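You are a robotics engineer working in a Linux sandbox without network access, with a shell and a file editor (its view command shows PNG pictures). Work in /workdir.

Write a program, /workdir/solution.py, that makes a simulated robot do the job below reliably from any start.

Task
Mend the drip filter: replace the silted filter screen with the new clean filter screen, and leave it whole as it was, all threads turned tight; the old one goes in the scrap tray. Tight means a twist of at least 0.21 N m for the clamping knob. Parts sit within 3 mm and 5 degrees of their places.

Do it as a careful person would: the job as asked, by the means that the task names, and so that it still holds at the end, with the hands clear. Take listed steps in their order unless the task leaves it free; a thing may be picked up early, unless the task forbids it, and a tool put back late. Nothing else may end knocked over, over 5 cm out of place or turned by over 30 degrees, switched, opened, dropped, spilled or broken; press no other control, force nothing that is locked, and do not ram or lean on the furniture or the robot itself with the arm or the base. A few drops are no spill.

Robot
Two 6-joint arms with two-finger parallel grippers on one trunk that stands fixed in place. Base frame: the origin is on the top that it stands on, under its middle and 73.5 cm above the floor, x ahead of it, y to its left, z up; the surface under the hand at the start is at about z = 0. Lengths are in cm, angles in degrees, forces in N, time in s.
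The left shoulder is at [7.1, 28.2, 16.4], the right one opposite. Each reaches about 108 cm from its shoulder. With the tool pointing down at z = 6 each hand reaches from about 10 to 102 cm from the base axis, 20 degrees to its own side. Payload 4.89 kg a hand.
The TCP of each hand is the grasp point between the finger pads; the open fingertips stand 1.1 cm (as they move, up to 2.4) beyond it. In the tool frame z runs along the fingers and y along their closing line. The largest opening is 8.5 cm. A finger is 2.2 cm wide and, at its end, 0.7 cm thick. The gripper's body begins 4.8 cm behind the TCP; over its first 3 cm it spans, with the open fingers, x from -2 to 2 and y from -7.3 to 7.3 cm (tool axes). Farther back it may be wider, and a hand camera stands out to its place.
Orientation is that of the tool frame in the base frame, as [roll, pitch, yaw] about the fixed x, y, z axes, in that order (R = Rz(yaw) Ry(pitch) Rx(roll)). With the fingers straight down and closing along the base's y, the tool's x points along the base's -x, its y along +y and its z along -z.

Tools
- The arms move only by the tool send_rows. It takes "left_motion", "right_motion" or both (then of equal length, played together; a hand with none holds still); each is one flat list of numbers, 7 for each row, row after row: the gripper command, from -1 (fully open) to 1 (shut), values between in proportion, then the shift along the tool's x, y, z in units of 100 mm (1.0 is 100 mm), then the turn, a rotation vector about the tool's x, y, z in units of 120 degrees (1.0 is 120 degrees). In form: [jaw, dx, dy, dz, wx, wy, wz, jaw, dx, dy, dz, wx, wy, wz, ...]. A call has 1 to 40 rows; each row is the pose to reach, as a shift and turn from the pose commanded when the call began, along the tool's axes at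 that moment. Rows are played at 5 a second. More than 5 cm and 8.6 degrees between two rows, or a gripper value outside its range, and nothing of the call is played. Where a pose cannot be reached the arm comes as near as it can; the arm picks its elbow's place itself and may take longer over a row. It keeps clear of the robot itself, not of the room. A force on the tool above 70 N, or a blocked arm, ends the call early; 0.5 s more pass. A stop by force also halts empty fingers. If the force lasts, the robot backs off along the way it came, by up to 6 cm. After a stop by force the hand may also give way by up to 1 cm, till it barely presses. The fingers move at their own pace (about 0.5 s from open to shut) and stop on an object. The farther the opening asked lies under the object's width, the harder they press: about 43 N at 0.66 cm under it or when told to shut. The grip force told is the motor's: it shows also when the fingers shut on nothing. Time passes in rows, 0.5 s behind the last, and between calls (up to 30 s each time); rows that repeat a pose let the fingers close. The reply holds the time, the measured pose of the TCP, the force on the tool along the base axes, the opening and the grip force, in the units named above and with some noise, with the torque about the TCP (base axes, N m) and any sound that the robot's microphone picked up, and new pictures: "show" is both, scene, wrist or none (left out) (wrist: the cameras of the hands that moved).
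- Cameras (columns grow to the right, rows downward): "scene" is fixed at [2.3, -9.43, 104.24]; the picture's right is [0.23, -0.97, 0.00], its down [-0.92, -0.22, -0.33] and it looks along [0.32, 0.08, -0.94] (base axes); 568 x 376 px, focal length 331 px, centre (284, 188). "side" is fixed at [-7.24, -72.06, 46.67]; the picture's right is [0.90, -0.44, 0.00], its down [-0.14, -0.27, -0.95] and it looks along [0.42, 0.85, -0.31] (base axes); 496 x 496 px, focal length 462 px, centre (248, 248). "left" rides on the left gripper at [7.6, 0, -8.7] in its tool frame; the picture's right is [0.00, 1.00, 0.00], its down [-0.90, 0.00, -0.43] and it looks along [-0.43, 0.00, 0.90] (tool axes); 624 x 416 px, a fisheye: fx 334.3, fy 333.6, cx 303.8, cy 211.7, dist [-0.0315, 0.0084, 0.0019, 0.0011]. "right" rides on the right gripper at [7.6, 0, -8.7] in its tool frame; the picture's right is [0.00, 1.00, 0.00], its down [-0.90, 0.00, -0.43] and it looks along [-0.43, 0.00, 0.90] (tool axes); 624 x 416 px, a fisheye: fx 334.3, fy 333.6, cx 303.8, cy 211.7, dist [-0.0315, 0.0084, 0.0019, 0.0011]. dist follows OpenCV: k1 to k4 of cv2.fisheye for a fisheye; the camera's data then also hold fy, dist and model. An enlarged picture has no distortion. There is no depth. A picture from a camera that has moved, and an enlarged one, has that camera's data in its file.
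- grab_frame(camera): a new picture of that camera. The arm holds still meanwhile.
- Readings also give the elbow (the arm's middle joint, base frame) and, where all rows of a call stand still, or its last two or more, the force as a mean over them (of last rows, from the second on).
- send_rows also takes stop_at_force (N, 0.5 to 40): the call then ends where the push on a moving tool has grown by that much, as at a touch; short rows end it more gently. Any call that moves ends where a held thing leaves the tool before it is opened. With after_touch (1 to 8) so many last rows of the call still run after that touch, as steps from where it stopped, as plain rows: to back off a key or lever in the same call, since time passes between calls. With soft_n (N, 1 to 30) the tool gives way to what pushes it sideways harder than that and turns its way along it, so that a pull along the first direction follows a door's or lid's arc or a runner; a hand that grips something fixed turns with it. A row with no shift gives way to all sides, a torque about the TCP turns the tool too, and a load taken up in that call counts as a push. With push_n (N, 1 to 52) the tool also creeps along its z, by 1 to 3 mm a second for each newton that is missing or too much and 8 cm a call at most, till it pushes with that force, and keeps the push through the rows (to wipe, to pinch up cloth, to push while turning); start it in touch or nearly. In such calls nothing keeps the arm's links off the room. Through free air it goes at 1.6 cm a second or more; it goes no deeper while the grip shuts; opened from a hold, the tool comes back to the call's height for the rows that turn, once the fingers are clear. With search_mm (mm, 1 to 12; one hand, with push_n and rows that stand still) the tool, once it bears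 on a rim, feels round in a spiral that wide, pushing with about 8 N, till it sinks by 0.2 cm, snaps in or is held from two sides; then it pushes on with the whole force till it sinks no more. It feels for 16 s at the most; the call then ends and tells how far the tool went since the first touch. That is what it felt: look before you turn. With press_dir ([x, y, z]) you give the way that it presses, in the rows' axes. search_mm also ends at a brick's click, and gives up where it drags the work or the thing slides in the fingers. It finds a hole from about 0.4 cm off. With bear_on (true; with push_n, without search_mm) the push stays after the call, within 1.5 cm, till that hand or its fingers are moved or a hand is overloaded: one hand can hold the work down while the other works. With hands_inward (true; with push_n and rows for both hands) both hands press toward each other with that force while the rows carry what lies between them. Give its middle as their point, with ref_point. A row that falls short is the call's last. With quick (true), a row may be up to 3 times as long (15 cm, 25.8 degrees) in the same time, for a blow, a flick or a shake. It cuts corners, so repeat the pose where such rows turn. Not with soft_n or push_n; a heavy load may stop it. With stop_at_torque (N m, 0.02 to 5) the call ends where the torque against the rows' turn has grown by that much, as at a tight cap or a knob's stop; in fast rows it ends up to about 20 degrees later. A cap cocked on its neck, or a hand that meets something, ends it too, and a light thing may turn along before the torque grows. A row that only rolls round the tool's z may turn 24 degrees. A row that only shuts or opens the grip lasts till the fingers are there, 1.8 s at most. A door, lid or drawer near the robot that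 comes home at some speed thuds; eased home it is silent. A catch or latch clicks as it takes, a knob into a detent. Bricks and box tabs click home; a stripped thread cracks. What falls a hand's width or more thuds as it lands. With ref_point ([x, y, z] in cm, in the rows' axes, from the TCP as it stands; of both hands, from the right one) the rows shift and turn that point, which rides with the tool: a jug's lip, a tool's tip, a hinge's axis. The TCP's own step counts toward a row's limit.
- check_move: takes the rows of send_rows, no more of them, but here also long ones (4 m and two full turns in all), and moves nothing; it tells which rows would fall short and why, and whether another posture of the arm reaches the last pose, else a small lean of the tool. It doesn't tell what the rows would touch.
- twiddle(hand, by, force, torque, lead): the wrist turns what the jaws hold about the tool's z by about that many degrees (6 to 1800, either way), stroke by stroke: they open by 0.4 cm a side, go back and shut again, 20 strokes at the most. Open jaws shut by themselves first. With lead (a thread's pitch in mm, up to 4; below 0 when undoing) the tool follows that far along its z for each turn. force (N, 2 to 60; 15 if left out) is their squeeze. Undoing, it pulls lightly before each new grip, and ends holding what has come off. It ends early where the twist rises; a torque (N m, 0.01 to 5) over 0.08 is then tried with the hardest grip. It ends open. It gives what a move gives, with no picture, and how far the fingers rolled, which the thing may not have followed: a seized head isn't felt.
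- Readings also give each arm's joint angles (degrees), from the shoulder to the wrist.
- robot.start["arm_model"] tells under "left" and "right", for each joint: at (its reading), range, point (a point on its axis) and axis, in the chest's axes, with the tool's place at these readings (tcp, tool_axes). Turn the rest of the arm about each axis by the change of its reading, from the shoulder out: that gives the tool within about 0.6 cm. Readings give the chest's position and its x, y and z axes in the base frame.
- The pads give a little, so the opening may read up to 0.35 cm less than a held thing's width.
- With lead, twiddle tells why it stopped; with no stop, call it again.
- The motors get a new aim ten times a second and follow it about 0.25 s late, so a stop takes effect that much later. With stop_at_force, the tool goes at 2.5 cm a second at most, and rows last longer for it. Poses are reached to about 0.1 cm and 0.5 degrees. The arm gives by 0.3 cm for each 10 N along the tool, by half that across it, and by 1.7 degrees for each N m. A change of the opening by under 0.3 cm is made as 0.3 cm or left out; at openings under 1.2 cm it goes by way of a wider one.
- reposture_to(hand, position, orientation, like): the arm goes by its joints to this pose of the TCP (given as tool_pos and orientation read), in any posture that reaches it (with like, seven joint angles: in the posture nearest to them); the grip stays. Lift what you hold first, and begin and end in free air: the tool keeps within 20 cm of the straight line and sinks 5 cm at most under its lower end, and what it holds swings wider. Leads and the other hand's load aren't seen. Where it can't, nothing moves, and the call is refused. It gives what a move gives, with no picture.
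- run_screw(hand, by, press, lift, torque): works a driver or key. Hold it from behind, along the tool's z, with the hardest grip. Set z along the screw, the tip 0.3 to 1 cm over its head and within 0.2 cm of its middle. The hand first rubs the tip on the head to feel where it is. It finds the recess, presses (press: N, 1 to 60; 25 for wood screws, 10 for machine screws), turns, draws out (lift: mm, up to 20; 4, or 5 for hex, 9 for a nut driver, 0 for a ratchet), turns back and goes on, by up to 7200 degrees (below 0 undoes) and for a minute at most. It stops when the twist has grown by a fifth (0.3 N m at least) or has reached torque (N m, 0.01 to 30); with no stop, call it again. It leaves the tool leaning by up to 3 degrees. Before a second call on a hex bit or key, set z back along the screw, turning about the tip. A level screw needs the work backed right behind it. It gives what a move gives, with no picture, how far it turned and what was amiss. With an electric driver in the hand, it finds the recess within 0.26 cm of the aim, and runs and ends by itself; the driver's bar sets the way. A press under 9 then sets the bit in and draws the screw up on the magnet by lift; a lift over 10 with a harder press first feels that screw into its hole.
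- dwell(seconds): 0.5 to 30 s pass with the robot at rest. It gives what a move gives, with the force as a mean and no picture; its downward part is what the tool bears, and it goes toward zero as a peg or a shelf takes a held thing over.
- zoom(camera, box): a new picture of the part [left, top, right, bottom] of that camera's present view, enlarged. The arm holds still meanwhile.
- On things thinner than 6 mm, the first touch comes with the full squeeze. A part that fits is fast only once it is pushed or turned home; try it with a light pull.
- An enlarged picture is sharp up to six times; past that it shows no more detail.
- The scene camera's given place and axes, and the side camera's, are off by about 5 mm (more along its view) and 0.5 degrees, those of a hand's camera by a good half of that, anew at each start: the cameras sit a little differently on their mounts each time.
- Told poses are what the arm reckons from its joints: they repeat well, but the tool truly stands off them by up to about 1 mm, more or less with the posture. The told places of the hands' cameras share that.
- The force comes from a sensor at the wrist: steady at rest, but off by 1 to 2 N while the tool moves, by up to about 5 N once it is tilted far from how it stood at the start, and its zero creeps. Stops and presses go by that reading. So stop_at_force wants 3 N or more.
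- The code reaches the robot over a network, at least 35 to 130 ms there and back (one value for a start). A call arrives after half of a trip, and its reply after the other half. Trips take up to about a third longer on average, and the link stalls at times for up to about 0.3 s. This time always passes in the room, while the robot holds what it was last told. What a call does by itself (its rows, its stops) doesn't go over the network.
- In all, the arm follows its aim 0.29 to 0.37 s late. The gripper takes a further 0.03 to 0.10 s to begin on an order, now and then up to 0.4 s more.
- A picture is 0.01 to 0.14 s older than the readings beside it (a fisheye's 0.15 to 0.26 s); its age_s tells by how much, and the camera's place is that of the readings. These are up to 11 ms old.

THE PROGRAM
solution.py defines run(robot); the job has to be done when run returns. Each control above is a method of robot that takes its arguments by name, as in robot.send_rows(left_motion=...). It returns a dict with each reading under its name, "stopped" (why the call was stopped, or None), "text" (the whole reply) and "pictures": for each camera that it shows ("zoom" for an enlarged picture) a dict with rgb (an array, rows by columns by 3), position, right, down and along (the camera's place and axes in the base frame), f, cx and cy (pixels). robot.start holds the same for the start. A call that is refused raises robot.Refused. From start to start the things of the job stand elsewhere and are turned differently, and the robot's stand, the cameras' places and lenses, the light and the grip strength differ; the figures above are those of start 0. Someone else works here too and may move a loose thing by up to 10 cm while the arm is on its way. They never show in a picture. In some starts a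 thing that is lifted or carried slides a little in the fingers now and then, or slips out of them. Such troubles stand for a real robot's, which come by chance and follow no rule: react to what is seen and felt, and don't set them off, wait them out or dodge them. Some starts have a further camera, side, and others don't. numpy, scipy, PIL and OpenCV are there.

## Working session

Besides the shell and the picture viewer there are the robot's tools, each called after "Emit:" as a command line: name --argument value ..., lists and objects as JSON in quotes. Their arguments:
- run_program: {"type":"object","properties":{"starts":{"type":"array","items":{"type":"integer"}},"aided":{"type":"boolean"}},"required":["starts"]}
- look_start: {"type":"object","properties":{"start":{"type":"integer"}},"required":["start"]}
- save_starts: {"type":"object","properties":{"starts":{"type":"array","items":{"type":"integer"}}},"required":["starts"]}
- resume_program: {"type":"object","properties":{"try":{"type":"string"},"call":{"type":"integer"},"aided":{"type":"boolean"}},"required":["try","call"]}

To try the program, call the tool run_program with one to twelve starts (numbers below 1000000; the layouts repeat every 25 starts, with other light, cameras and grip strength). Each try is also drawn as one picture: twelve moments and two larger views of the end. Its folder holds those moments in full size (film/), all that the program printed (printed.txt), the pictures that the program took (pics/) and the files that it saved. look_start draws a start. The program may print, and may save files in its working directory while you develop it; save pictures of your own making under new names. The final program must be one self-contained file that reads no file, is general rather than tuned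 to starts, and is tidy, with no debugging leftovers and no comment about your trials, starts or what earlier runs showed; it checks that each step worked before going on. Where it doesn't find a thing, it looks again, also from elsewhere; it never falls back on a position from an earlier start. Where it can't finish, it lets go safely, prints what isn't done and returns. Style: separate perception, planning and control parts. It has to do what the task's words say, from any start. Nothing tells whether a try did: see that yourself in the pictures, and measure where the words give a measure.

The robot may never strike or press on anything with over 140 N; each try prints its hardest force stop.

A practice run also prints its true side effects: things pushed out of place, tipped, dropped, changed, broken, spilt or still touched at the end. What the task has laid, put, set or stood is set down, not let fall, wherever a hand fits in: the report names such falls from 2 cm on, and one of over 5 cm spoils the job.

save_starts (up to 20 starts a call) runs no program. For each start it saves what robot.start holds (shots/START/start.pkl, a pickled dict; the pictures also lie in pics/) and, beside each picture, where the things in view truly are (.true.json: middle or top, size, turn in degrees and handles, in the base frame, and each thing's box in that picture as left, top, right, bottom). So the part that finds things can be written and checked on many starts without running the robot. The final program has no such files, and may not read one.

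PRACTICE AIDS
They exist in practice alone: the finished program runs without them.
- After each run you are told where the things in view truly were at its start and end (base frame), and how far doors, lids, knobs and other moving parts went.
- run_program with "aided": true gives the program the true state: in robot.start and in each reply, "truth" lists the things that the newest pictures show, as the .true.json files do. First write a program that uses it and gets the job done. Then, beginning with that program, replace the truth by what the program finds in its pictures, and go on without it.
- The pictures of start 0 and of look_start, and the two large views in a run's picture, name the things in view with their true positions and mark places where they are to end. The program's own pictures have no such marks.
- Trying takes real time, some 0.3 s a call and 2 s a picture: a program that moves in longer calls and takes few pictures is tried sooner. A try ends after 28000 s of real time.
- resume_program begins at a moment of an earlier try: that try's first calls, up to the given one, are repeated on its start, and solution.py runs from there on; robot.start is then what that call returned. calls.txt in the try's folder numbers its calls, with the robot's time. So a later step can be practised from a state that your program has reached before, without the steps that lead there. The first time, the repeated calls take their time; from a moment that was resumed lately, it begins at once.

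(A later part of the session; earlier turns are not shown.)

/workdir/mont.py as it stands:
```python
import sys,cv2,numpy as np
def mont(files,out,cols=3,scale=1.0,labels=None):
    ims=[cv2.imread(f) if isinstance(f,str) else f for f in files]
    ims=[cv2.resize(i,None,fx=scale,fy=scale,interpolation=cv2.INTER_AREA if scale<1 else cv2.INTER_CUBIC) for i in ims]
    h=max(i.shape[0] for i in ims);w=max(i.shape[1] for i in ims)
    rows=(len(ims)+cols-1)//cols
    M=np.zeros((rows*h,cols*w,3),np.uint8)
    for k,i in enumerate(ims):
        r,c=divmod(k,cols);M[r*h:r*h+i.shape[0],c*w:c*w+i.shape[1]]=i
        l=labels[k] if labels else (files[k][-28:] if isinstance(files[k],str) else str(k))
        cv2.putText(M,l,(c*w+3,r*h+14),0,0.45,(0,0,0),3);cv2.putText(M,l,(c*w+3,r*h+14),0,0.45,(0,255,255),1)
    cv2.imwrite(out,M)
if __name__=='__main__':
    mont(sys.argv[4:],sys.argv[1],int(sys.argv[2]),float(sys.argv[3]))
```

View /workdir/v/out35.png

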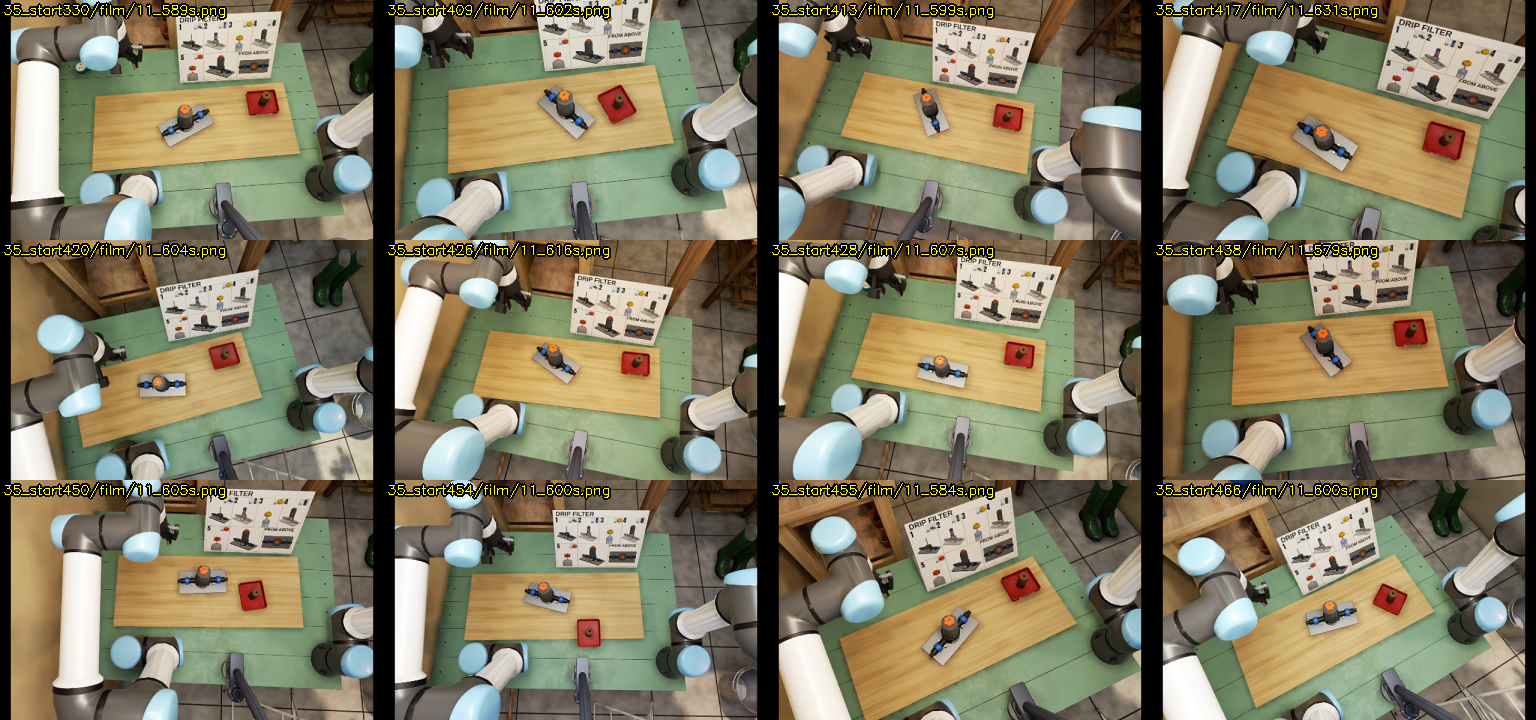

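Emit:
run_program --starts '[600,601,602,603,604,605,606,607,608,609,610,611]'

```text
start 600: the program ran to its end; ended at 578 s after 349 calls; force stops 0; side effects: none; picture: runs/037_start600/film.png
truly, at the start (base frame, cm): filter head middle [39.1, 14.5, 9.4], turned -86.0 degrees; clean filter screen middle [19.8, -7.5, 4.9], turned 162.0 degrees; filter housing middle [39.1, 14.5, 11.6], turned -86.0 degrees; clamping knob middle [39.1, 14.5, 17.5], turned -86.0 degrees; filter scrap top [33.1, -8.4, 1.3], turned 10.0 degrees; drip filter leaflet middle [64.4, -6.6, 13.3], turned -90.0 degrees; scrap tray middle [33.1, -8.4, 2.2], turned 10.0 degrees; basil seed tin lid middle [66.0, 59.2, 1.8], turned 95.0 degrees; filter parts board middle [35.1, 11.7, 0.5], turned -88.0 degrees
truly, at the end (base frame, cm): filter head middle [39.0, 14.5, 9.4], turned -86.0 degrees; clean filter screen middle [39.1, 14.6, 10.4], turned 162.0 degrees; filter housing middle [39.1, 14.6, 11.5], turned -86.0 degrees; clamping knob middle [39.0, 14.5, 17.5], turned -89.0 degrees; silted filter screen middle [33.1, -8.5, 5.3], turned -89.0 degrees; filter scrap top [33.1, -8.4, 1.3], turned 10.0 degrees; filter parts board middle [35.1, 11.7, 0.5], turned -88.0 degrees
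Done: clear the other arm away.
Done: find the things.
Done: calibrate the camera.
Done: take off the clamping knob.
Done: take off the housing.
Done: take off the pressure cone.
Done: put the silted screen in the scrap tray.
Done: fit the clean screen.
Done: fit the pressure cone.
Done: fit the housing.
Done: screw the clamping knob tight.
Done: see that the silted screen is still in the tray.
The filter is mended.

start 601: the program ran to its end; ended at 599 s after 363 calls; force stops 0; side effects: none; picture: runs/037_start601/film.png
truly, at the start (base frame, cm): filter head middle [36.9, 17.5, 9.4], turned -116.0 degrees; clean filter screen middle [22.7, -3.9, 4.9], turned -148.0 degrees; filter housing middle [36.9, 17.5, 11.6], turned -116.0 degrees; clamping knob middle [36.9, 17.5, 17.5], turned -116.0 degrees; filter scrap top [43.0, -19.8, 1.3], turned -86.0 degrees; drip filter leaflet middle [64.3, -6.8, 13.3], turned -90.0 degrees; scrap tray middle [43.0, -19.8, 2.2], turned -86.0 degrees
truly, at the end (base frame, cm): filter head middle [36.9, 17.5, 9.4], turned -116.0 degrees; clean filter screen middle [36.9, 17.5, 10.4], turned -147.0 degrees; filter housing middle [36.8, 17.5, 11.5], turned -116.0 degrees; clamping knob middle [36.9, 17.5, 17.5], turned -137.0 degrees; silted filter screen middle [42.9, -19.9, 5.3], turned -126.0 degrees; filter scrap top [43.0, -19.9, 1.3], turned -86.0 degrees; filter parts board middle [33.9, 10.6, 0.5], turned -86.0 degrees
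Done: clear the other arm away.
Done: find the things.
Done: calibrate the camera.
Done: take off the clamping knob.
Done: take off the housing.
Done: take off the pressure cone.
Done: put the silted screen in the scrap tray.
Done: fit the clean screen.
Done: fit the pressure cone.
Done: fit the housing.
Done: screw the clamping knob tight.
Done: see that the silted screen is still in the tray.
The filter is mended.

start 602: the program ran to its end; ended at 597 s after 352 calls; force stops 0; side effects: none; picture: runs/037_start602/film.png
truly, at the start (base frame, cm): filter head middle [28.3, 11.9, 9.4], turned -57.0 degrees; clean filter screen middle [28.7, -15.2, 4.9], turned -167.0 degrees; filter housing middle [28.3, 11.9, 11.6], turned -57.0 degrees; clamping knob middle [28.3, 11.9, 17.5], turned -57.0 degrees; filter scrap top [40.1, -21.2, 1.3], turned -90.0 degrees; drip filter leaflet middle [63.0, -1.9, 13.3], turned -92.0 degrees; scrap tray middle [40.1, -21.2, 2.2], turned -90.0 degrees; filter parts board middle [32.8, 9.7, 0.5], turned -90.0 degrees
truly, at the end (base frame, cm): filter head middle [28.3, 11.9, 9.4], turned -57.0 degrees; clean filter screen middle [28.2, 11.9, 10.4], turned -168.0 degrees; filter housing middle [28.3, 11.9, 11.5], turned -57.0 degrees; clamping knob middle [28.3, 11.9, 17.5], turned -84.0 degrees; silted filter screen middle [39.9, -21.3, 5.3], turned -57.0 degrees; filter scrap top [40.1, -21.2, 1.3], turned -90.0 degrees; filter parts board middle [32.8, 9.7, 0.5], turned -90.0 degrees
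Done: clear the other arm away.
Done: find the things.
Done: calibrate the camera.
Done: take off the clamping knob.
Done: take off the housing.
Done: take off the pressure cone.
Done: put the silted screen in the scrap tray.
Done: fit the clean screen.
Done: fit the pressure cone.
Done: fit the housing.
Done: screw the clamping knob tight.
Done: see that the silted screen is still in the tray.
The filter is mended.

start 603: the program ran to its end; ended at 615 s after 364 calls; force stops 0; side effects: none; picture: runs/037_start603/film.png
truly, at the start (base frame, cm): filter head middle [26.5, 12.3, 9.4], turned -94.0 degrees; clean filter screen middle [20.8, -11.0, 4.9], turned -18.0 degrees; filter housing middle [26.5, 12.3, 11.6], turned -94.0 degrees; clamping knob middle [26.5, 12.3, 17.5], turned -94.0 degrees; filter scrap top [39.6, -21.2, 1.3], turned -91.0 degrees; basil seed tin lid middle [66.0, 59.2, 1.8], turned 96.0 degrees; drip filter leaflet middle [64.5, -9.1, 13.3], turned -89.0 degrees; basil seed tin middle [66.0, 59.2, 1.0], turned 96.0 degrees; scrap tray middle [39.6, -21.2, 2.2], turned -91.0 degrees
truly, at the end (base frame, cm): filter head middle [26.4, 12.3, 9.4], turned -94.0 degrees; clean filter screen middle [26.4, 12.3, 10.4], turned -18.0 degrees; filter housing middle [26.4, 12.3, 11.5], turned -94.0 degrees; clamping knob middle [26.4, 12.3, 17.5], turned -101.0 degrees; silted filter screen middle [39.5, -21.4, 5.3], turned -89.0 degrees; filter scrap top [39.6, -21.2, 1.3], turned -91.0 degrees; filter parts board middle [33.3, 9.9, 0.5], turned -91.0 degrees
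Done: clear the other arm away.
Done: find the things.
Done: calibrate the camera.
Done: take off the clamping knob.
Done: take off the housing.
Done: take off the pressure cone.
Done: put the silted screen in the scrap tray.
Done: fit the clean screen.
Done: fit the pressure cone.
Done: fit the housing.
Done: screw the clamping knob tight.
Done: see that the silted screen is still in the tray.
The filter is mended.

start 604: the program ran to its end; ended at 584 s after 358 calls; force stops 0; side effects: none; picture: runs/037_start604/film.png
truly, at the start (base frame, cm): filter head middle [36.3, 17.2, 9.4], turned -104.0 degrees; clean filter screen middle [30.0, -2.9, 4.9], turned 134.0 degrees; filter housing middle [36.3, 17.2, 11.6], turned -104.0 degrees; clamping knob middle [36.3, 17.2, 17.5], turned -104.0 degrees; filter scrap top [18.9, -3.0, 1.3], turned 2.0 degrees; drip filter leaflet middle [63.1, -7.3, 13.3], turned -90.0 degrees; basil seed tin lid middle [66.0, 59.2, 1.8], turned 95.0 degrees; filter parts board middle [32.7, 13.8, 0.5], turned -89.0 degrees
truly, at the end (base frame, cm): filter head middle [36.3, 17.2, 9.4], turned -104.0 degrees; clean filter screen middle [36.3, 17.2, 10.4], turned 135.0 degrees; filter housing middle [36.4, 17.2, 11.5], turned -104.0 degrees; clamping knob middle [36.3, 17.2, 17.5], turned -118.0 degrees; silted filter screen middle [18.8, -3.1, 5.3], turned -103.0 degrees; filter scrap top [18.9, -3.0, 1.3], turned 2.0 degrees; filter parts board middle [32.7, 13.8, 0.5], turned -89.0 degrees
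Done: clear the other arm away.
Done: find the things.
Done: calibrate the camera.
Done: take off the clamping knob.
Done: take off the housing.
Done: take off the pressure cone.
Done: put the silted screen in the scrap tray.
Done: fit the clean screen.
Done: fit the pressure cone.
Done: fit the housing.
Done: screw the clamping knob tight.
Done: see that the silted screen is still in the tray.
The filter is mended.

start 605: the program ran to its end; ended at 592 s after 367 calls; force stops 0; side effects: none; picture: runs/037_start605/film.png
truly, at the start (base frame, cm): filter head middle [34.2, 12.0, 9.4], turned -64.0 degrees; clean filter screen middle [18.9, -15.8, 4.9], turned -33.0 degrees; filter housing middle [34.2, 12.0, 11.6], turned -64.0 degrees; clamping knob middle [34.2, 12.0, 17.5], turned -64.0 degrees; filter scrap top [42.2, -22.3, 1.3], turned -89.0 degrees; drip filter leaflet middle [64.9, -7.7, 13.3], turned -90.0 degrees; scrap tray middle [42.2, -22.3, 2.2], turned -89.0 degrees
truly, at the end (base frame, cm): filter head middle [34.1, 12.0, 9.4], turned -64.0 degrees; clean filter screen middle [34.1, 12.0, 10.4], turned -33.0 degrees; filter housing middle [34.1, 12.0, 11.5], turned -66.0 degrees; clamping knob middle [34.1, 12.0, 17.5], turned -78.0 degrees; silted filter screen middle [42.1, -22.4, 5.3], turned -64.0 degrees; filter scrap top [42.2, -22.3, 1.3], turned -89.0 degrees; filter parts board middle [34.6, 8.5, 0.5], turned -89.0 degrees
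Done: clear the other arm away.
Done: find the things.
Done: calibrate the camera.
Done: take off the clamping knob.
Done: take off the housing.
Done: take off the pressure cone.
Done: put the silted screen in the scrap tray.
Done: fit the clean screen.
Done: fit the pressure cone.
Done: fit the housing.
Done: screw the clamping knob tight.
Done: see that the silted screen is still in the tray.
The filter is mended.

start 606: the program ran to its end; ended at 602 s after 368 calls; force stops 0; side effects: none; picture: runs/037_start606/film.png
truly, at the start (base frame, cm): filter head middle [25.3, 19.3, 9.4], turned -96.0 degrees; clean filter screen middle [20.2, -9.0, 4.9], turned -140.0 degrees; filter housing middle [25.3, 19.3, 11.6], turned -96.0 degrees; clamping knob middle [25.3, 19.3, 17.5], turned -96.0 degrees; filter scrap top [32.3, -5.1, 1.3], turned 74.0 degrees; drip filter leaflet middle [63.7, -10.0, 13.3], turned -91.0 degrees; scrap tray middle [32.3, -5.1, 2.2], turned 74.0 degrees; filter parts board middle [32.6, 17.9, 0.5], turned -91.0 degrees; basil seed tin lid middle [66.0, 59.2, 1.8], turned 95.0 degrees
truly, at the end (base frame, cm): filter head middle [25.2, 19.3, 9.4], turned -96.0 degrees; clean filter screen middle [25.3, 19.3, 10.4], turned -136.0 degrees; filter housing middle [25.2, 19.3, 11.5], turned -96.0 degrees; clamping knob middle [25.2, 19.3, 17.5], turned -165.0 degrees; silted filter screen middle [32.3, -5.2, 5.3], turned -95.0 degrees; filter scrap top [32.3, -5.1, 1.3], turned 74.0 degrees; filter parts board middle [32.6, 17.9, 0.5], turned -91.0 degrees
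Done: clear the other arm away.
Done: find the things.
Done: calibrate the camera.
Done: take off the clamping knob.
Done: take off the housing.
Done: take off the pressure cone.
Done: put the silted screen in the scrap tray.
Done: fit the clean screen.
Done: fit the pressure cone.
Done: fit the housing.
Done: screw the clamping knob tight.
Done: see that the silted screen is still in the tray.
The filter is mended.

start 607: the program ran to its end; ended at 615 s after 370 calls; force stops 0; side effects: none; picture: runs/037_start607/film.png
truly, at the start (base frame, cm): filter head middle [31.8, 8.4, 9.4], turned -124.0 degrees; clean filter screen middle [18.9, -13.4, 4.9], turned -45.0 degrees; filter housing middle [31.8, 8.4, 11.6], turned -124.0 degrees; clamping knob middle [31.8, 8.4, 17.5], turned -124.0 degrees; filter scrap top [35.2, -15.1, 1.3], turned -99.0 degrees; drip filter leaflet middle [62.8, -6.5, 13.3], turned -90.0 degrees; scrap tray middle [35.2, -15.1, 2.2], turned -99.0 degrees
truly, at the end (base frame, cm): filter head middle [31.8, 8.4, 9.4], turned -124.0 degrees; clean filter screen middle [31.9, 8.3, 10.4], turned -45.0 degrees; filter housing middle [31.9, 8.3, 11.5], turned -124.0 degrees; clamping knob middle [31.8, 8.4, 17.5], turned -128.0 degrees; silted filter screen middle [35.3, -15.3, 5.3], turned -124.0 degrees; filter scrap top [35.2, -15.1, 1.3], turned -99.0 degrees
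Done: clear the other arm away.
Done: find the things.
Done: calibrate the camera.
Done: take off the clamping knob.
Done: take off the housing.
Done: take off the pressure cone.
Done: put the silted screen in the scrap tray.
Done: fit the clean screen.
Done: fit the pressure cone.
Done: fit the housing.
Done: screw the clamping knob tight.
Done: see that the silted screen is still in the tray.
The filter is mended.

start 608: the program ran to its end; ended at 673 s after 409 calls; force stops 0; side effects: none; picture: runs/037_start608/film.png
truly, at the start (base frame, cm): filter head middle [33.7, 13.0, 9.4], turned -106.0 degrees; clean filter screen middle [19.7, -8.0, 4.9], turned 177.0 degrees; filter housing middle [33.7, 13.0, 11.6], turned -106.0 degrees; clamping knob middle [33.7, 13.0, 17.5], turned -106.0 degrees; filter scrap top [39.4, -22.8, 1.3], turned -91.0 degrees; drip filter leaflet middle [64.1, -6.5, 13.3], turned -92.0 degrees; scrap tray middle [39.4, -22.8, 2.2], turned -91.0 degrees
truly, at the end (base frame, cm): filter head middle [33.6, 13.0, 9.4], turned -106.0 degrees; clean filter screen middle [33.6, 13.0, 10.4], turned 178.0 degrees; filter housing middle [33.7, 13.0, 11.5], turned -107.0 degrees; clamping knob middle [33.6, 13.0, 17.5], turned -159.0 degrees; silted filter screen middle [39.3, -22.8, 5.3], turned -106.0 degrees; filter scrap top [39.4, -22.7, 1.3], turned -91.0 degrees; filter parts board middle [33.0, 8.4, 0.5], turned -91.0 degrees
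Done: clear the other arm away.
Done: find the things.
Done: calibrate the camera.
Done: take off the clamping knob.
Done: take off the housing.
Done: take off the pressure cone.
Done: put the silted screen in the scrap tray.
Done: fit the clean screen.
Done: fit the pressure cone.
Done: fit the housing.
While trying to screw the clamping knob tight: the clamping knob is no longer where it was.
Done: screw the clamping knob tight.
Done: see that the silted screen is still in the tray.
The filter is mended.

start 609: the program ran to its end; ended at 578 s after 364 calls; force stops 0; side effects: none; picture: runs/037_start609/film.png
truly, at the start (base frame, cm): filter head middle [35.6, 2.1, 9.4], turned -140.0 degrees; clean filter screen middle [21.1, -16.3, 4.9], turned 127.0 degrees; filter housing middle [35.6, 2.1, 11.6], turned -140.0 degrees; clamping knob middle [35.6, 2.1, 17.5], turned -140.0 degrees; filter scrap top [36.4, -18.1, 1.3], turned -159.0 degrees; drip filter leaflet middle [64.3, -11.8, 13.3], turned -90.0 degrees; scrap tray middle [36.4, -18.1, 2.2], turned -159.0 degrees; filter parts board middle [34.4, 5.5, 0.5], turned -88.0 degrees
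truly, at the end (base frame, cm): filter head middle [35.6, 2.1, 9.4], turned -140.0 degrees; clean filter screen middle [35.6, 2.1, 10.4], turned 128.0 degrees; filter housing middle [35.7, 2.2, 11.5], turned -139.0 degrees; clamping knob middle [35.6, 2.1, 17.5], turned -149.0 degrees; silted filter screen middle [36.2, -18.1, 5.3], turned -139.0 degrees; filter scrap top [36.4, -18.1, 1.3], turned -159.0 degrees
Done: clear the other arm away.
Done: find the things.
Done: calibrate the camera.
Done: take off the clamping knob.
Done: take off the housing.
Done: take off the pressure cone.
Done: put the silted screen in the scrap tray.
Done: fit the clean screen.
Done: fit the pressure cone.
Done: fit the housing.
Done: screw the clamping knob tight.
Done: see that the silted screen is still in the tray.
The filter is mended.

start 610: the program ran to its end; ended at 629 s after 382 calls; force stops 0; side effects: none; picture: runs/037_start610/film.png
truly, at the start (base frame, cm): filter head middle [34.8, 6.7, 9.4], turned -63.0 degrees; clean filter screen middle [18.9, -9.1, 4.9], turned -1.0 degrees; filter housing middle [34.8, 6.7, 11.6], turned -63.0 degrees; clamping knob middle [34.8, 6.7, 17.5], turned -63.0 degrees; filter scrap top [36.8, -25.8, 1.3], turned -91.0 degrees; drip filter leaflet middle [60.0, -16.7, 13.3], turned -92.0 degrees; scrap tray middle [36.8, -25.8, 2.2], turned -91.0 degrees
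truly, at the end (base frame, cm): filter head middle [34.8, 6.7, 9.4], turned -62.0 degrees; clean filter screen middle [34.9, 6.8, 10.4], turned 0.0 degrees; filter housing middle [34.8, 6.8, 11.5], turned -67.0 degrees; clamping knob middle [34.8, 6.7, 17.5], turned -134.0 degrees; silted filter screen middle [36.6, -25.8, 5.3], turned -63.0 degrees; filter scrap top [36.8, -25.8, 1.3], turned -91.0 degrees
Done: clear the other arm away.
Done: find the things.
Done: calibrate the camera.
Done: take off the clamping knob.
Done: take off the housing.
Done: take off the pressure cone.
Done: put the silted screen in the scrap tray.
Done: fit the clean screen.
Done: fit the pressure cone.
Done: fit the housing.
Done: screw the clamping knob tight.
Done: see that the silted screen is still in the tray.
The filter is mended.

start 611: the program ran to its end; ended at 612 s after 368 calls; force stops 0; side effects: none; picture: runs/037_start611/film.png
truly, at the start (base frame, cm): filter head middle [32.8, 14.3, 9.4], turned -102.0 degrees; clean filter screen middle [24.4, -22.4, 4.9], turned -159.0 degrees; filter housing middle [32.8, 14.3, 11.6], turned -102.0 degrees; clamping knob middle [32.8, 14.3, 17.5], turned -102.0 degrees; filter scrap top [29.4, -7.5, 1.3], turned 180.0 degrees; drip filter leaflet middle [64.3, -6.8, 13.3], turned -90.0 degrees; scrap tray middle [29.4, -7.5, 2.2], turned 180.0 degrees; filter parts board middle [36.3, 5.8, 0.5], turned -90.0 degrees
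truly, at the end (base frame, cm): filter head middle [32.8, 14.3, 9.4], turned -102.0 degrees; clean filter screen middle [32.8, 14.3, 10.4], turned -178.0 degrees; filter housing middle [32.8, 14.2, 11.5], turned -102.0 degrees; clamping knob middle [32.8, 14.3, 17.5], turned -120.0 degrees; silted filter screen middle [29.4, -7.6, 5.3], turned -102.0 degrees
Done: clear the other arm away.
Done: find the things.
Done: calibrate the camera.
Done: take off the clamping knob.
Done: take off the housing.
Done: take off the pressure cone.
Done: put the silted screen in the scrap tray.
Done: fit the clean screen.
Done: fit the pressure cone.
Done: fit the housing.
Done: screw the clamping knob tight.
Done: see that the silted screen is still in the tray.
The filter is mended.
```

```bash
cd /workdir && python3 mont.py v/out37.png 4 0.6 runs/037_start*/film/11_*.png && ls runs/037_start610 runs/037_start610/film && ls src dev && cat dev/inner.py
```

```text
runs/037_start610:
calls.txt
film
film.png
pics
printed.txt
solution.py

runs/037_start610/film:
00_0s.png
01_23s.png
02_57s.png
03_83s.png
04_113s.png
05_143s.png
06_207s.png
07_258s.png
08_326s.png
09_405s.png
10_559s.png
11_629s.png
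dev:
cal.pkl
col.py
devlog.py
dims.py
dims2.py
dims3.py
e1.py
e2.py
env.py
inner.py
layouts.pkl
lib0.py
overviews.pkl
shapes0.py
show.py
solution_019.py
solution_025.py
solution_029.py
st.py
sub.py
t1.py
t10.py
t11.py
t12.py
t13.py
t14.py
t15.py
t16.py
t17.py
t18.py
t19.py
t2.py
t20.py
t21.py
t22.py
t23.py
t24.py
t25.py
t26.py
t27.py
t28.py
t29.py
t3.py
t30.py
t31.py
t32.py
t4.py
t5.py
t6.py
t7.py
t8.py
t9.py
torque.py
torque2.py
trace.py
x1.py
x2.py
x3.py
x5.py
x6.py
x7.py
x8.py

src:
10_geometry.py
20_vision.py
30_things.py
40_plan.py
50_arm.py
60_scout.py
70_job.py
80_run.py
import glob,cv2,numpy as np,sys
sys.path.insert(0,'/workdir')
from mont import mont
out=[];lab=[]
for d in sorted(glob.glob('runs/025_start*')):
    best=None
    for f in sorted(glob.glob(d+'/pics/*_zoom.png')):
        im=cv2.imread(f); h=cv2.cvtColor(im,cv2.COLOR_BGR2HSV)
        y=((h[...,0]>19)&(h[...,0]<34)&(h[...,1]>150)&(h[...,2]>90)).mean()
        b=((h[...,0]>98)&(h[...,0]<122)&(h[...,1]>120)&(h[...,2]>50)).mean()
        if 0.09<y<0.25 and b>0.04: best=f
    print(d,best)
    if best: out.append(cv2.resize(cv2.imread(best),(300,300))); lab.append(d[-8:]+' '+best[-12:-9])
mont(out,'v/inner025.png',6,1.0,lab)
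```

View /workdir/runs/037_start610/film.png

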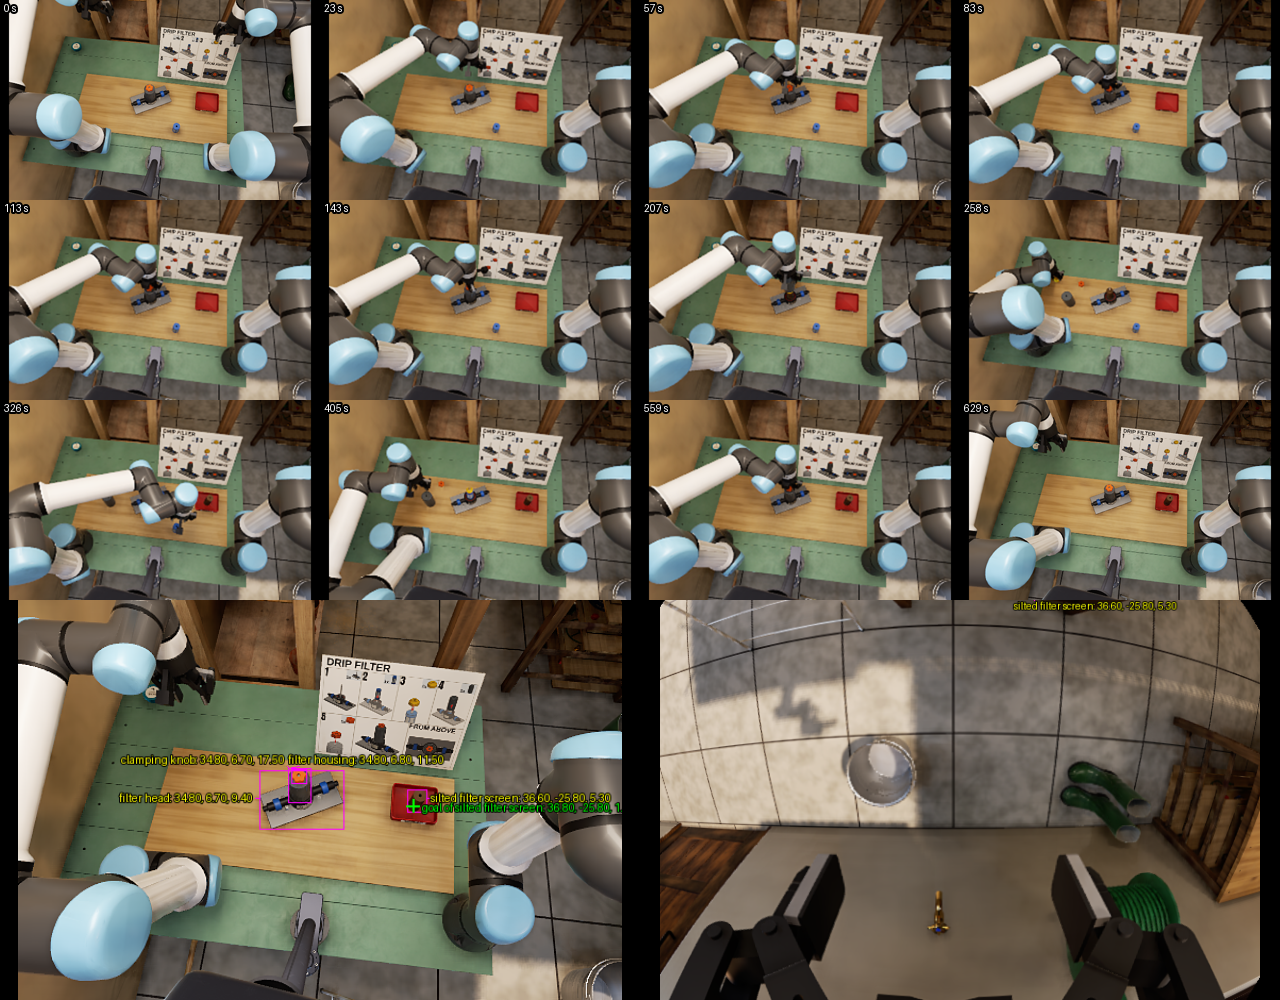

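```bash
cd /workdir && ls runs/037_start610/pics | grep png | tr '\n' ' '; echo; cat src/30_things.py | head -120
```

```text
000_left.png 000_right.png 000_scene.png 000_side.png 009_left.png 013_zoom.png 016_zoom.png 020_zoom.png 026_zoom.png 029_zoom.png 034_zoom.png 041_zoom.png 048_zoom.png 050_zoom.png 056_zoom.png 060_zoom.png 113_zoom.png 118_left.png 119_zoom.png 126_zoom.png 137_zoom.png 142_zoom.png 145_zoom.png 150_zoom.png 153_left.png 154_zoom.png 161_zoom.png 170_zoom.png 175_zoom.png 181_zoom.png 185_zoom.png 188_left.png 189_zoom.png 194_zoom.png 205_zoom.png 208_zoom.png 211_zoom.png 216_zoom.png 221_left.png 222_zoom.png 227_zoom.png 234_zoom.png 239_left.png 244_zoom.png 251_zoom.png 254_zoom.png 257_zoom.png 263_zoom.png 264_zoom.png 267_zoom.png 275_zoom.png 278_zoom.png 282_zoom.png 285_zoom.png 289_zoom.png 292_zoom.png 293_zoom.png 296_zoom.png 304_zoom.png 308_zoom.png 312_zoom.png 315_zoom.png 318_zoom.png 321_zoom.png 322_zoom.png 326_zoom.png 332_zoom.png 335_zoom.png 337_zoom.png 341_zoom.png 346_zoom.png 349_zoom.png 353_zoom.png 354_zoom.png 358_zoom.png 369_zoom.png 373_zoom.png 377_zoom.png 419_zoom.png 422_zoom.png 426_left.png 
# ======================================================================================
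# Perception: the things on the bench
# ======================================================================================

BENCH = ((4.0, 64.0), (-48.0, 66.0))  # where things are looked for: the ranges of x and y


def grid(xs, ys, z=0.0):
    return np.array([(x, y, z) for x in xs for y in ys], float)


def bench_grid(step):
    return grid(*(np.arange(low, high, step) for low, high in BENCH))


def white_balance(view):
    """The gain that gives the board, the commonest warm colour in the middle of the bench, its known look."""
    places = bench_grid(1.5)
    colours = sample(View(view.picture).balanced(), view.project(0.6 * places + 0.4 * places.mean(axis=0)))
    hue, saturation, _ = cv2.cvtColor(colours[None] / 255, cv2.COLOR_RGB2HSV)[0].T
    warm = colours[(hue > 20) & (hue < 60) & (saturation > 0.28)]
    return WOOD_RGB / np.median(warm, axis=0) if len(warm) > 200 else 1.0


def match_plan(view, plan, places, yaws):
    """Scores a plan of (colour, weight, points) at each place; returns the scores and best yaws."""
    scores = [sum(weight * sample(view.colour(colour), view.project(places[:, None] + turned)).mean(axis=1)
                  for colour, weight, points in plan for turned in [points @ rotation(yaw * UP).T])
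              for yaw in yaws]
    return np.max(scores, axis=0), np.asarray(yaws)[np.argmax(scores, axis=0)]


def find_plan(view, plan, least):
    """Where a thing stands that looks the same after half a turn; None if it is not in view."""
    places = bench_grid(1.25)
    scores, yaws = match_plan(view, plan, places, np.arange(0, 180, 12))
    for step, turn in ((0.7, 2.0), (0.2, 0.6)):
        best = scores.argmax()
        places = places[best] + shift_grid([1, 0, 0], [0, 1, 0], 10 * step, step)
        scores, yaws = match_plan(view, plan, places, yaws[best] + turn * np.arange(-7, 8))
    if scores.max() < least:
        return None
    near_best = scores > scores.max() - 0.01
    return Pose(places[near_best].mean(axis=0), rotation(yaws[near_best].mean() * UP))


def frame_of(half, z):
    """Points round a rectangle."""
    steps = np.linspace(-1, 1, 7)
    return np.concatenate([grid(steps * half[0], (-half[1], half[1]), z), grid((-half[0], half[0]), steps * half[1], z)])


def mirrored(values):
    return [sign * value for value in values for sign in (-1, 1)]


BOARD_PLAN = (
    ("wood", 1.0, np.concatenate([frame_of(BOARD_HALF - inset, BOARD_TOP) for inset in (0.3, 1.0, 3.0)])),
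    ("wood", -1.0, np.concatenate([frame_of(BOARD_HALF + outset, BOARD_TOP) for outset in (0.3, 1.0, 3.0)])),
)
HEAD_PLAN = (
    ("blue", 0.4, grid(mirrored([COLLAR_PLACE - 0.6, COLLAR_PLACE, COLLAR_PLACE + 0.6]), (-1.1, 0, 1.1), PIPE_HEIGHT + 0.6)),
    ("pale", 0.6, grid(np.linspace(-9.8, 9.8, 9), mirrored([3.8, 4.9]), PLATE_TOP)),
    ("pale", -0.5, frame_of(PLATE_HALF + 0.9, BOARD_TOP)),
)
TRAY_PLAN = (
    ("red", 1.0, frame_of(TRAY_HALF - 0.6, TRAY_RIM)),
    ("red", -0.6, frame_of(TRAY_HALF + 0.7, TRAY_RIM)),
)


def find_leaflet(view, board_end):
    """The middle of the foot of the pale leaflet that stands behind the board."""
    xs, ys = np.arange(board_end, board_end + 16, 0.5), np.arange(*BENCH[1], 0.5)
    pale = sample(view.colour("pale"), view.project(grid(xs, ys).reshape(len(xs), len(ys), 3)))
    span = int(LEAFLET_WIDTH / 0.5)
    first = np.convolve(pale.sum(axis=0), np.ones(span), "valid").argmax()
    rows = pale[:, first:first + span].mean(axis=1) > 0.35
    return np.array([xs[rows.argmax()] - 0.5, ys[first] + LEAFLET_WIDTH / 2, 0]) if rows.any() else None


def find_wall(view, board_end):
    """The y at which the green table top ends at the wall, to the left of the board."""
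    xs, ys = np.arange(20.0, 56.0), np.arange(board_end, board_end + 30, 0.5)
    green = sample(view.colour("green"), view.project(grid(xs, ys).reshape(len(xs), len(ys), 3)))
    return ys[green.mean(axis=0) > 0.4].max(initial=board_end + 6)


def spins(shape, step=12):
    return range(0, 60, step) if shape.lobes else (0,)


def spun(shape, pose):
    return [Pose(pose.p, pose.R @ rotation(spin * UP)) for spin in spins(shape)]


def fit_near(view, shape, pose, reach, rise=0.0, tilt=0.0, others=()):
    """The shape within `reach` of a pose, on the level; `rise` and `tilt` are its other play."""
    step = max(0.06, min(4.0 / view.scale_at(shape.middle(pose)), 0.3), reach / 20)
    shifts = shift_grid([1, 0, 0], [0, 1, 0], reach, step)
    freedom = (0.5, 0.5, rise, tilt, tilt, 10 * bool(shape.lobes))
    return best_fit(view, shape, spun(shape, pose), shifts, freedom, others)


def fit_held(view, shape, tool, expected):
    """A part in the fingers, which may have slid along the pads or swung between them."""
    shifts = shift_grid(tool.R[:, 0], tool.R[:, 2], 1.6, 0.1)
    shifts = np.concatenate([shifts + side * tool.R[:, 1] for side in (-0.1, 0, 0.1)])
    freedom = (0.3, 0.3, 0.3, 4, 4, 10 * bool(shape.lobes))
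    holds, fits = [expected], [refine([view], shape, expected, freedom, reaches=(6, 4, 3))]
    if shape.is_long and angle_between(expected.axis, -tool.axis) < UPRIGHT:
        hanging = expected.shifted(2.2 * tool.axis)
        holds += [hanging.turned(rotation(rock * tool.R[:, 0]), shape.top(hanging)) for rock in (0, -7, 7, -14, 14)]
    for hold in holds:
        guesses = [guess.turned(rotation(swing * tool.R[:, 1]), tool.p)
                   for guess in spun(shape, hold) for swing in (0, -5, 5, -11, 11, -18, 18)]
        fits.append(best_fit(view, shape, guesses, shifts, freedom, tries=4))
        if fits[-1].score > 0.62:
            break
```

```bash
cd /workdir && cat src/70_job.py src/80_run.py
```

```text
# ======================================================================================
# Control: handling the parts
# ======================================================================================

WRIST_SWEEP = 155.0        # a stroke takes the last joint from this angle to its opposite
THREAD_MOUTH = 17.45       # the height of the knob's underside where its thread begins to take
TIGHTENING_TORQUE = 0.37   # N m; the knob counts as tight from 0.21 on


class Fitter:
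    """Takes, lays down, fits and screws the filter's parts. Each skill checks its own outcome."""

    def __init__(self, scout):
        self.scout, self.pilot, self.arm, self.bench = scout, scout.pilot, scout.arm, scout.bench
        self.planner = self.pilot.planner

    # ---- taking and letting go

    def reach_for(self, part, pose):
        """Brings the open fingers round a part; returns its pose as seen from there."""
        arm, scout = self.arm, self.scout
        grasp = self.planner.grasp(part, pose)
        top = max(pose.apply(part.outline())[:, 2].max(), ROD_TIP * self.bench.is_round_rod(part, pose))
        back = (pose.axis if 2 < pose.tilt < UPRIGHT else UP) * (top + FINGER_REACH + 1.2 - grasp.p[2])
        arm.open(opening_for(part))
        self.pilot.travel(grasp.shifted(back))
        seen = scout.confirm(part, pose, 1.2)
        if seen is None:
            raise Trouble(f"the {part.name} is no longer where it was")
        grasp = self.planner.over_floor(grasp.shifted(part.middle(seen) - part.middle(pose)), arm.opening)
        arm.settle(grasp.shifted(back))
        if arm.feel(grasp) and arm.pose.p[2] > grasp.p[2] + 0.3:
            raise Trouble(f"the fingers met something at the {part.name}")
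        pose = scout.confirm(part, seen, 0.6, between_fingers=True)
        if pose is None:
            raise Trouble(f"the {part.name} is not between the fingers")
        centred = Pose(at_height(grasp.p + part.middle(pose) - part.middle(seen), arm.aim.p[2]), grasp.R)
        if level_distance(arm.pose.p, centred.p) > 0.07:
            arm.settle(centred)
        return pose

    def shut_on(self, part):
        self.arm.shut()
        if not 1.7 * part.radius < self.arm.width < 2.1 * part.radius:
            raise Trouble(f"the fingers did not shut on the {part.name}")

    def lift(self):
        """Lifts the held part; one that is round the rod is drawn straight off it."""
        part, pose = self.pilot.load, self.pilot.load_pose
        if self.bench.is_round_rod(part, pose):
            tool = self.over_rod(pose.p[2] + 0.3) if pose.tilt > 2 else self.arm.aim
            clear = tool.shifted((ROD_TIP + 0.5 - pose.p[2]) * UP)
            if pose.tilt > 2 and self.arm.feel(tool, force=12) or self.arm.feel(clear, force=8, pace=0.5):
                self.let_go()
                raise Trouble(f"the {part.name} sticks on the rod")
        self.pilot.rise()
        self.scout.check_hold()

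    def pick_up(self, part):
        pose = self.reach_for(part, self.scout.find_part(part))
        self.shut_on(part)
        if part is KNOB and self.bench.is_round_rod(part, pose):
            pose = self.unscrew(pose)
        self.note_load(part, pose)
        self.lift()

    def note_load(self, part, pose):
        self.bench.forget(part)
        self.pilot.load, self.pilot.hold = part, self.arm.pose.inverse() @ pose

    def take(self, part):
        """Ends with the part held from above. One that has fallen over is stood up first."""
        for _ in range(6):
            if self.pilot.load is None:
                self.pick_up(part)
            if self.pilot.holds_from_above:
                return
            self.park()
            pose = self.bench.loose[part]
            if pose.tilt < UPRIGHT:
                self.bench.loose[part] = self.scout.examine(part, part.middle(pose)) or pose
        raise Trouble(f"the {part.name} could not be stood upright")

    def note_release(self):
        self.bench.loose[self.pilot.load] = self.pilot.load_pose
        self.pilot.load = None

    def let_go(self):
        self.arm.open(opening_for(self.pilot.load))
        self.note_release()
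        self.pilot.rise()

    def recover(self, slipped):
        """After a trouble: takes the hand back to a safe height, open unless it carries a part."""
        if slipped:
            self.pilot.load = None
            self.arm.stand(8)
        if self.pilot.load:
            return self.lift()
        if self.arm.opening == 0:
            self.arm.open(self.arm.width + 1.8)
        self.pilot.rise()

    # ---- laying down

    def set_down(self, place):
        part, arm, pilot = self.pilot.load, self.arm, self.pilot
        self.scout.check_hold()
        pilot.travel(self.planner.set_down(part, pilot.hold, place).shifted(3.2 * UP))
        self.scout.check_hold()
        tool = self.planner.over_floor(resting_on(place, part, pilot.hold, arm.aim.R), arm.width)
        arm.settle(tool.shifted(3.0 * UP))
        lowest = self.planner.over_floor(tool.shifted(-2.0 * UP), arm.width)
        if not arm.feel(lowest.shifted(-1.2 * UP), force=3.0, pace=0.3):
            raise Trouble(f"nothing bore the {part.name} where it was to stand")
        if arm.pose.p[2] > tool.p[2] + 0.5 and self.scout.check_hold():
            tool = self.planner.over_floor(resting_on(place, part, pilot.hold, arm.aim.R), arm.width)
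            if arm.pose.p[2] > tool.p[2] + 0.8:
                raise Trouble(f"something is in the way of the {part.name}")
        self.let_go()

    def park(self):
        """Sets the held part down on the board."""
        for place in self.planner.free_places(self.pilot.load, self.pilot.hold):
            try:
                if self.scout.is_bare_board(place, 3.0):
                    return self.set_down(place)
            except Trouble:
                self.planner.shunned.append(place)
                raise
        raise Trouble("there is no free place on the board")

    def scrap(self):
        self.scout.find_tray()
        self.set_down(self.planner.place_in_tray())
        if not self.is_scrapped():
            raise Trouble(f"the {SILTED.name} is not in the tray")

    def is_scrapped(self):
        pose = self.scout.find_part(SILTED)
        self.scout.find_tray()
        return is_in_tray(SILTED, pose, self.bench.tray)

    # ---- putting on the rod

    def over_rod(self, z):
        """The tool pose that holds the part upright on the rod's axis, its underside at a height."""
        return resting_on(at_height(self.bench.head.p, z), self.pilot.load, self.pilot.hold, self.arm.aim.R)

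    def measure_hold(self):
        """A part whose hold is poor, or cannot be measured, is set down to be taken afresh."""
        if not (self.scout.check_hold() and self.pilot.holds_firmly):
            name = self.pilot.load.name
            self.park()
            raise Trouble(f"the {name} did not sit well in the fingers")

    def lower_to(self, z, slack):
        """Lowers the held part along the rod until it bears; returns whether it got down to z."""
        if not self.arm.feel(self.over_rod(z - 0.6)):
            raise Trouble(f"nothing bore the {self.pilot.load.name} on the rod")
        if self.pilot.load_pose.p[2] > z + 0.25:
            self.scout.check_hold()
        return self.pilot.load_pose.p[2] < z + slack

    def slip_onto_rod(self, z, slack, wrist=None):
        """Brings the held part over the rod and down it, until its underside is at a height."""
        arm = self.arm
        self.scout.find_rod()
        self.measure_hold()
        self.pilot.hover(self.over_rod(ROD_TIP))
        if wrist is not None:
            arm.wind_wrist(wrist)
        self.measure_hold()
        arm.settle(self.over_rod(ROD_TIP + 0.6), pace=1.0)
        if self.lower_to(z, slack):
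            return
        arm.settle(self.over_rod(self.pilot.load_pose.p[2] + 0.4))
        if self.lower_to(z, slack):
            return
        arm.stand(push_n=6, search_mm=4)
        if level_distance(self.pilot.load_pose.p, self.bench.head.p) < 0.5:
            self.scout.note_rod(self.pilot.load_pose.p)
        arm.move(arm.aim.shifted(0.15 * UP))
        if not self.lower_to(z, slack):
            raise Trouble(f"the {self.pilot.load.name} did not go down the rod")

    def put_on_rod(self):
        part = self.pilot.load
        self.slip_onto_rod(part.seat, 0.9)
        self.let_go()
        self.check_seat(part)

    def check_seat(self, part):
        seat = self.bench.seat(part)
        pose = self.scout.look_for(part, seat)
        if not pose or np.linalg.norm(part.middle(pose) - part.middle(seat)) > 0.3 or pose.tilt > 3.5:
            raise Trouble(f"the {part.name} does not sit in its place")
        self.bench.forget(part)
        self.bench.stack.append(part)

    # ---- the clamping knob

    def stroke(self, degrees, z, **options):
        """Turns the gripped knob, following its thread from the TCP height z; returns whether that was stopped."""
        return self.arm.roll(degrees, at_height(self.bench.head.p, z - PITCH * degrees / 360), **options)

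    def regrip(self, wrist, z):
        arm = self.arm
        arm.open(opening_for(KNOB))
        arm.wind_wrist(wrist)
        centred = Pose(at_height(self.bench.head.p, z), pointing_down(yaw_and_swing(arm.aim.R)[0]))
        if not arm.is_at(centred, 0.1):
            arm.settle(centred)
        self.shut_on(KNOB)

    def comes_up(self):
        """Whether the gripped knob follows a light pull."""
        start = self.arm.aim
        if self.arm.feel(start.shifted(0.5 * UP), pace=0.1):
            self.arm.move(start)
            return False
        return True

    def unscrew(self, pose):
        """Undoes the gripped knob until it is free; returns its pose then."""
        arm = self.arm
        z, grip = arm.aim.p[2], arm.aim.p[2] - pose.p[2]
        if pose.p[2] > THREAD_MOUTH - 0.2 and self.comes_up():
            return pose.shifted((arm.pose.p[2] - z) * UP)
        self.scout.note_rod(pose.p)
        for _ in range(14):
            self.regrip(-WRIST_SWEEP, z)
            if self.stroke(-2 * WRIST_SWEEP, z):
                raise Trouble("the hand was stopped while undoing the clamping knob")
            z = arm.aim.p[2]
            if z - grip > THREAD_MOUTH - 0.15 and self.comes_up():
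                return Pose(arm.pose.p - grip * UP)
        raise Trouble("the clamping knob does not come off")

    def start_thread(self):
        """Sets the held knob on the rod's tip and gives it its first turn."""
        self.slip_onto_rod(THREAD_MOUTH, 0.22, wrist=WRIST_SWEEP)
        self.note_release()
        start, rod = self.arm.aim.shifted(-0.08 * UP), self.bench.head.p
        turns = np.linspace(0, 2 * WRIST_SWEEP - 10, MOST_ROWS - 1)
        self.arm.follow([start.turned(rotation(-turn * UP), rod).shifted(-PITCH * turn / 360 * UP) for turn in turns])
        self.arm.open(opening_for(KNOB))
        self.pilot.rise()

    def is_knob_on_thread(self):
        pose = self.scout.find_part(KNOB)
        return self.bench.is_round_rod(KNOB, pose) and pose.tilt < 4 and pose.p[2] < THREAD_MOUTH + 0.25

    def run_down(self):
        """Turns the knob down until it bears on the housing."""
        arm = self.arm
        pose = self.reach_for(KNOB, self.bench.pose_of(KNOB))
        self.scout.note_rod(pose.p)
        z, grip, stalls = arm.aim.p[2], arm.aim.p[2] - pose.p[2], 0
        for stroke in range(14):
            self.regrip(WRIST_SWEEP, z)
            pace = ROW_ROLL if z - grip > KNOB.seat + 0.25 else ROW_TURN
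            stalls += bool(self.stroke(2 * WRIST_SWEEP, z, pace=pace, stop_at_torque=0.14))
            z = arm.aim.p[2]
            if stalls and z - grip < KNOB.seat + 0.3:
                return
            if stalls > 2 or stroke == 0 and self.comes_up():
                break
        self.note_load(KNOB, self.unscrew(Pose(arm.pose.p - grip * UP)))
        raise Trouble("the clamping knob did not run down its thread")

    def tighten(self):
        """Tightens the knob between the fingers, and tries that torque once more with a fresh grip."""
        self.arm.open(opening_for(KNOB))
        self.arm.wind_wrist(60.0)
        reached = 0
        for _ in range(4):
            reached += self.arm.twist_to(TIGHTENING_TORQUE)
            if reached == 2:
                self.arm.open(opening_for(KNOB))
                return self.pilot.rise()
        raise Trouble("the clamping knob does not get tight")

    def screw_on(self):
        if self.pilot.load or not self.is_knob_on_thread():
            self.take(KNOB)
            self.start_thread()
            if not self.is_knob_on_thread():
                raise Trouble("the clamping knob did not take the thread")
        self.run_down()
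        self.tighten()
        self.check_seat(KNOB)


# ======================================================================================
# The job
# ======================================================================================

ATTEMPTS = 10
SPARE_ARM_PATH = (((45, -45, 52), -25), ((32, -70, 58), -65), ((19.3, -78, 62), -90))
REST_POSE = Pose(np.array([42.0, 30.0, 38.0]), pointing_down())


class Job:
    def __init__(self, robot):
        self.bench = Bench()
        self.arm, self.spare_arm = Arm(robot, "left"), Arm(robot, "right")
        self.pilot = Pilot(self.arm, Planner(self.bench, self.arm))
        self.scout = Scout(Eye(robot, self.arm), self.pilot, self.bench)
        self.fitter = Fitter(self.scout)

    def steps(self):
        fitter = self.fitter
        return [("clear the other arm away", self.make_room),
                ("find the things", self.scout.survey),
                ("calibrate the camera", self.scout.calibrate),
                ("take off the clamping knob", lambda: self.bring(KNOB, fitter.park)),
                ("take off the housing", lambda: self.bring(HOUSING, fitter.park)),
                ("take off the pressure cone", lambda: self.bring(CONE, fitter.park)),
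                ("put the silted screen in the scrap tray", lambda: self.bring(SILTED, fitter.scrap)),
                ("fit the clean screen", lambda: self.bring(CLEAN, fitter.put_on_rod)),
                ("fit the pressure cone", lambda: self.bring(CONE, fitter.put_on_rod)),
                ("fit the housing", lambda: self.bring(HOUSING, fitter.put_on_rod)),
                ("screw the clamping knob tight", fitter.screw_on),
                ("see that the silted screen is still in the tray", self.check_scrap)]

    def make_room(self):
        """Swings the arm that is not needed out to its own side."""
        spare = self.spare_arm
        spare.raise_to(45.0)
        for point, yaw in SPARE_ARM_PATH:
            spare.move(Pose(np.array(point, float), pointing_down(yaw)), rest=0)
        self.bench.fixtures += [Solid.ball(*sphere) for sphere in zip(*spare.linkage.spheres(spare.joints))][:2]
        self.arm.raise_to(40.0)

    def bring(self, part, deliver):
        self.fitter.take(part)
        deliver()

    def check_scrap(self):
        if self.pilot.load or not self.fitter.is_scrapped():
            self.bring(SILTED, self.fitter.scrap)

    def attempt(self, name, step):
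        """Tries a step until it has worked; returns whether it has."""
        for _ in range(ATTEMPTS):
            try:
                step()
                return True
            except Trouble as trouble:
                print(f"While trying to {name}: {trouble}.")
                self.recover(trouble)
        return False

    def recover(self, trouble):
        if isinstance(trouble, OutOfReach):
            self.pilot.planner.refused.append(trouble.pose)
        for _ in range(3):
            try:
                return self.fitter.recover(isinstance(trouble, Slipped))
            except Trouble as further_trouble:
                trouble = further_trouble

    def withdraw(self):
        """Sets down what is still held, and takes the hand clear."""
        if self.pilot.load:
            self.fitter.park()
        self.pilot.travel(REST_POSE)

    def do(self):
        steps = self.steps()
        while steps and self.attempt(*steps[0]):
            print(f"Done: {steps.pop(0)[0]}.")
        if not self.attempt("take the hand clear", self.withdraw):
            steps.append(("take the hand clear", self.withdraw))
        print("Not done: " + "; ".join(name for name, _ in steps) if steps else "The filter is mended.")


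def run(robot):
    Job(robot).do()
```

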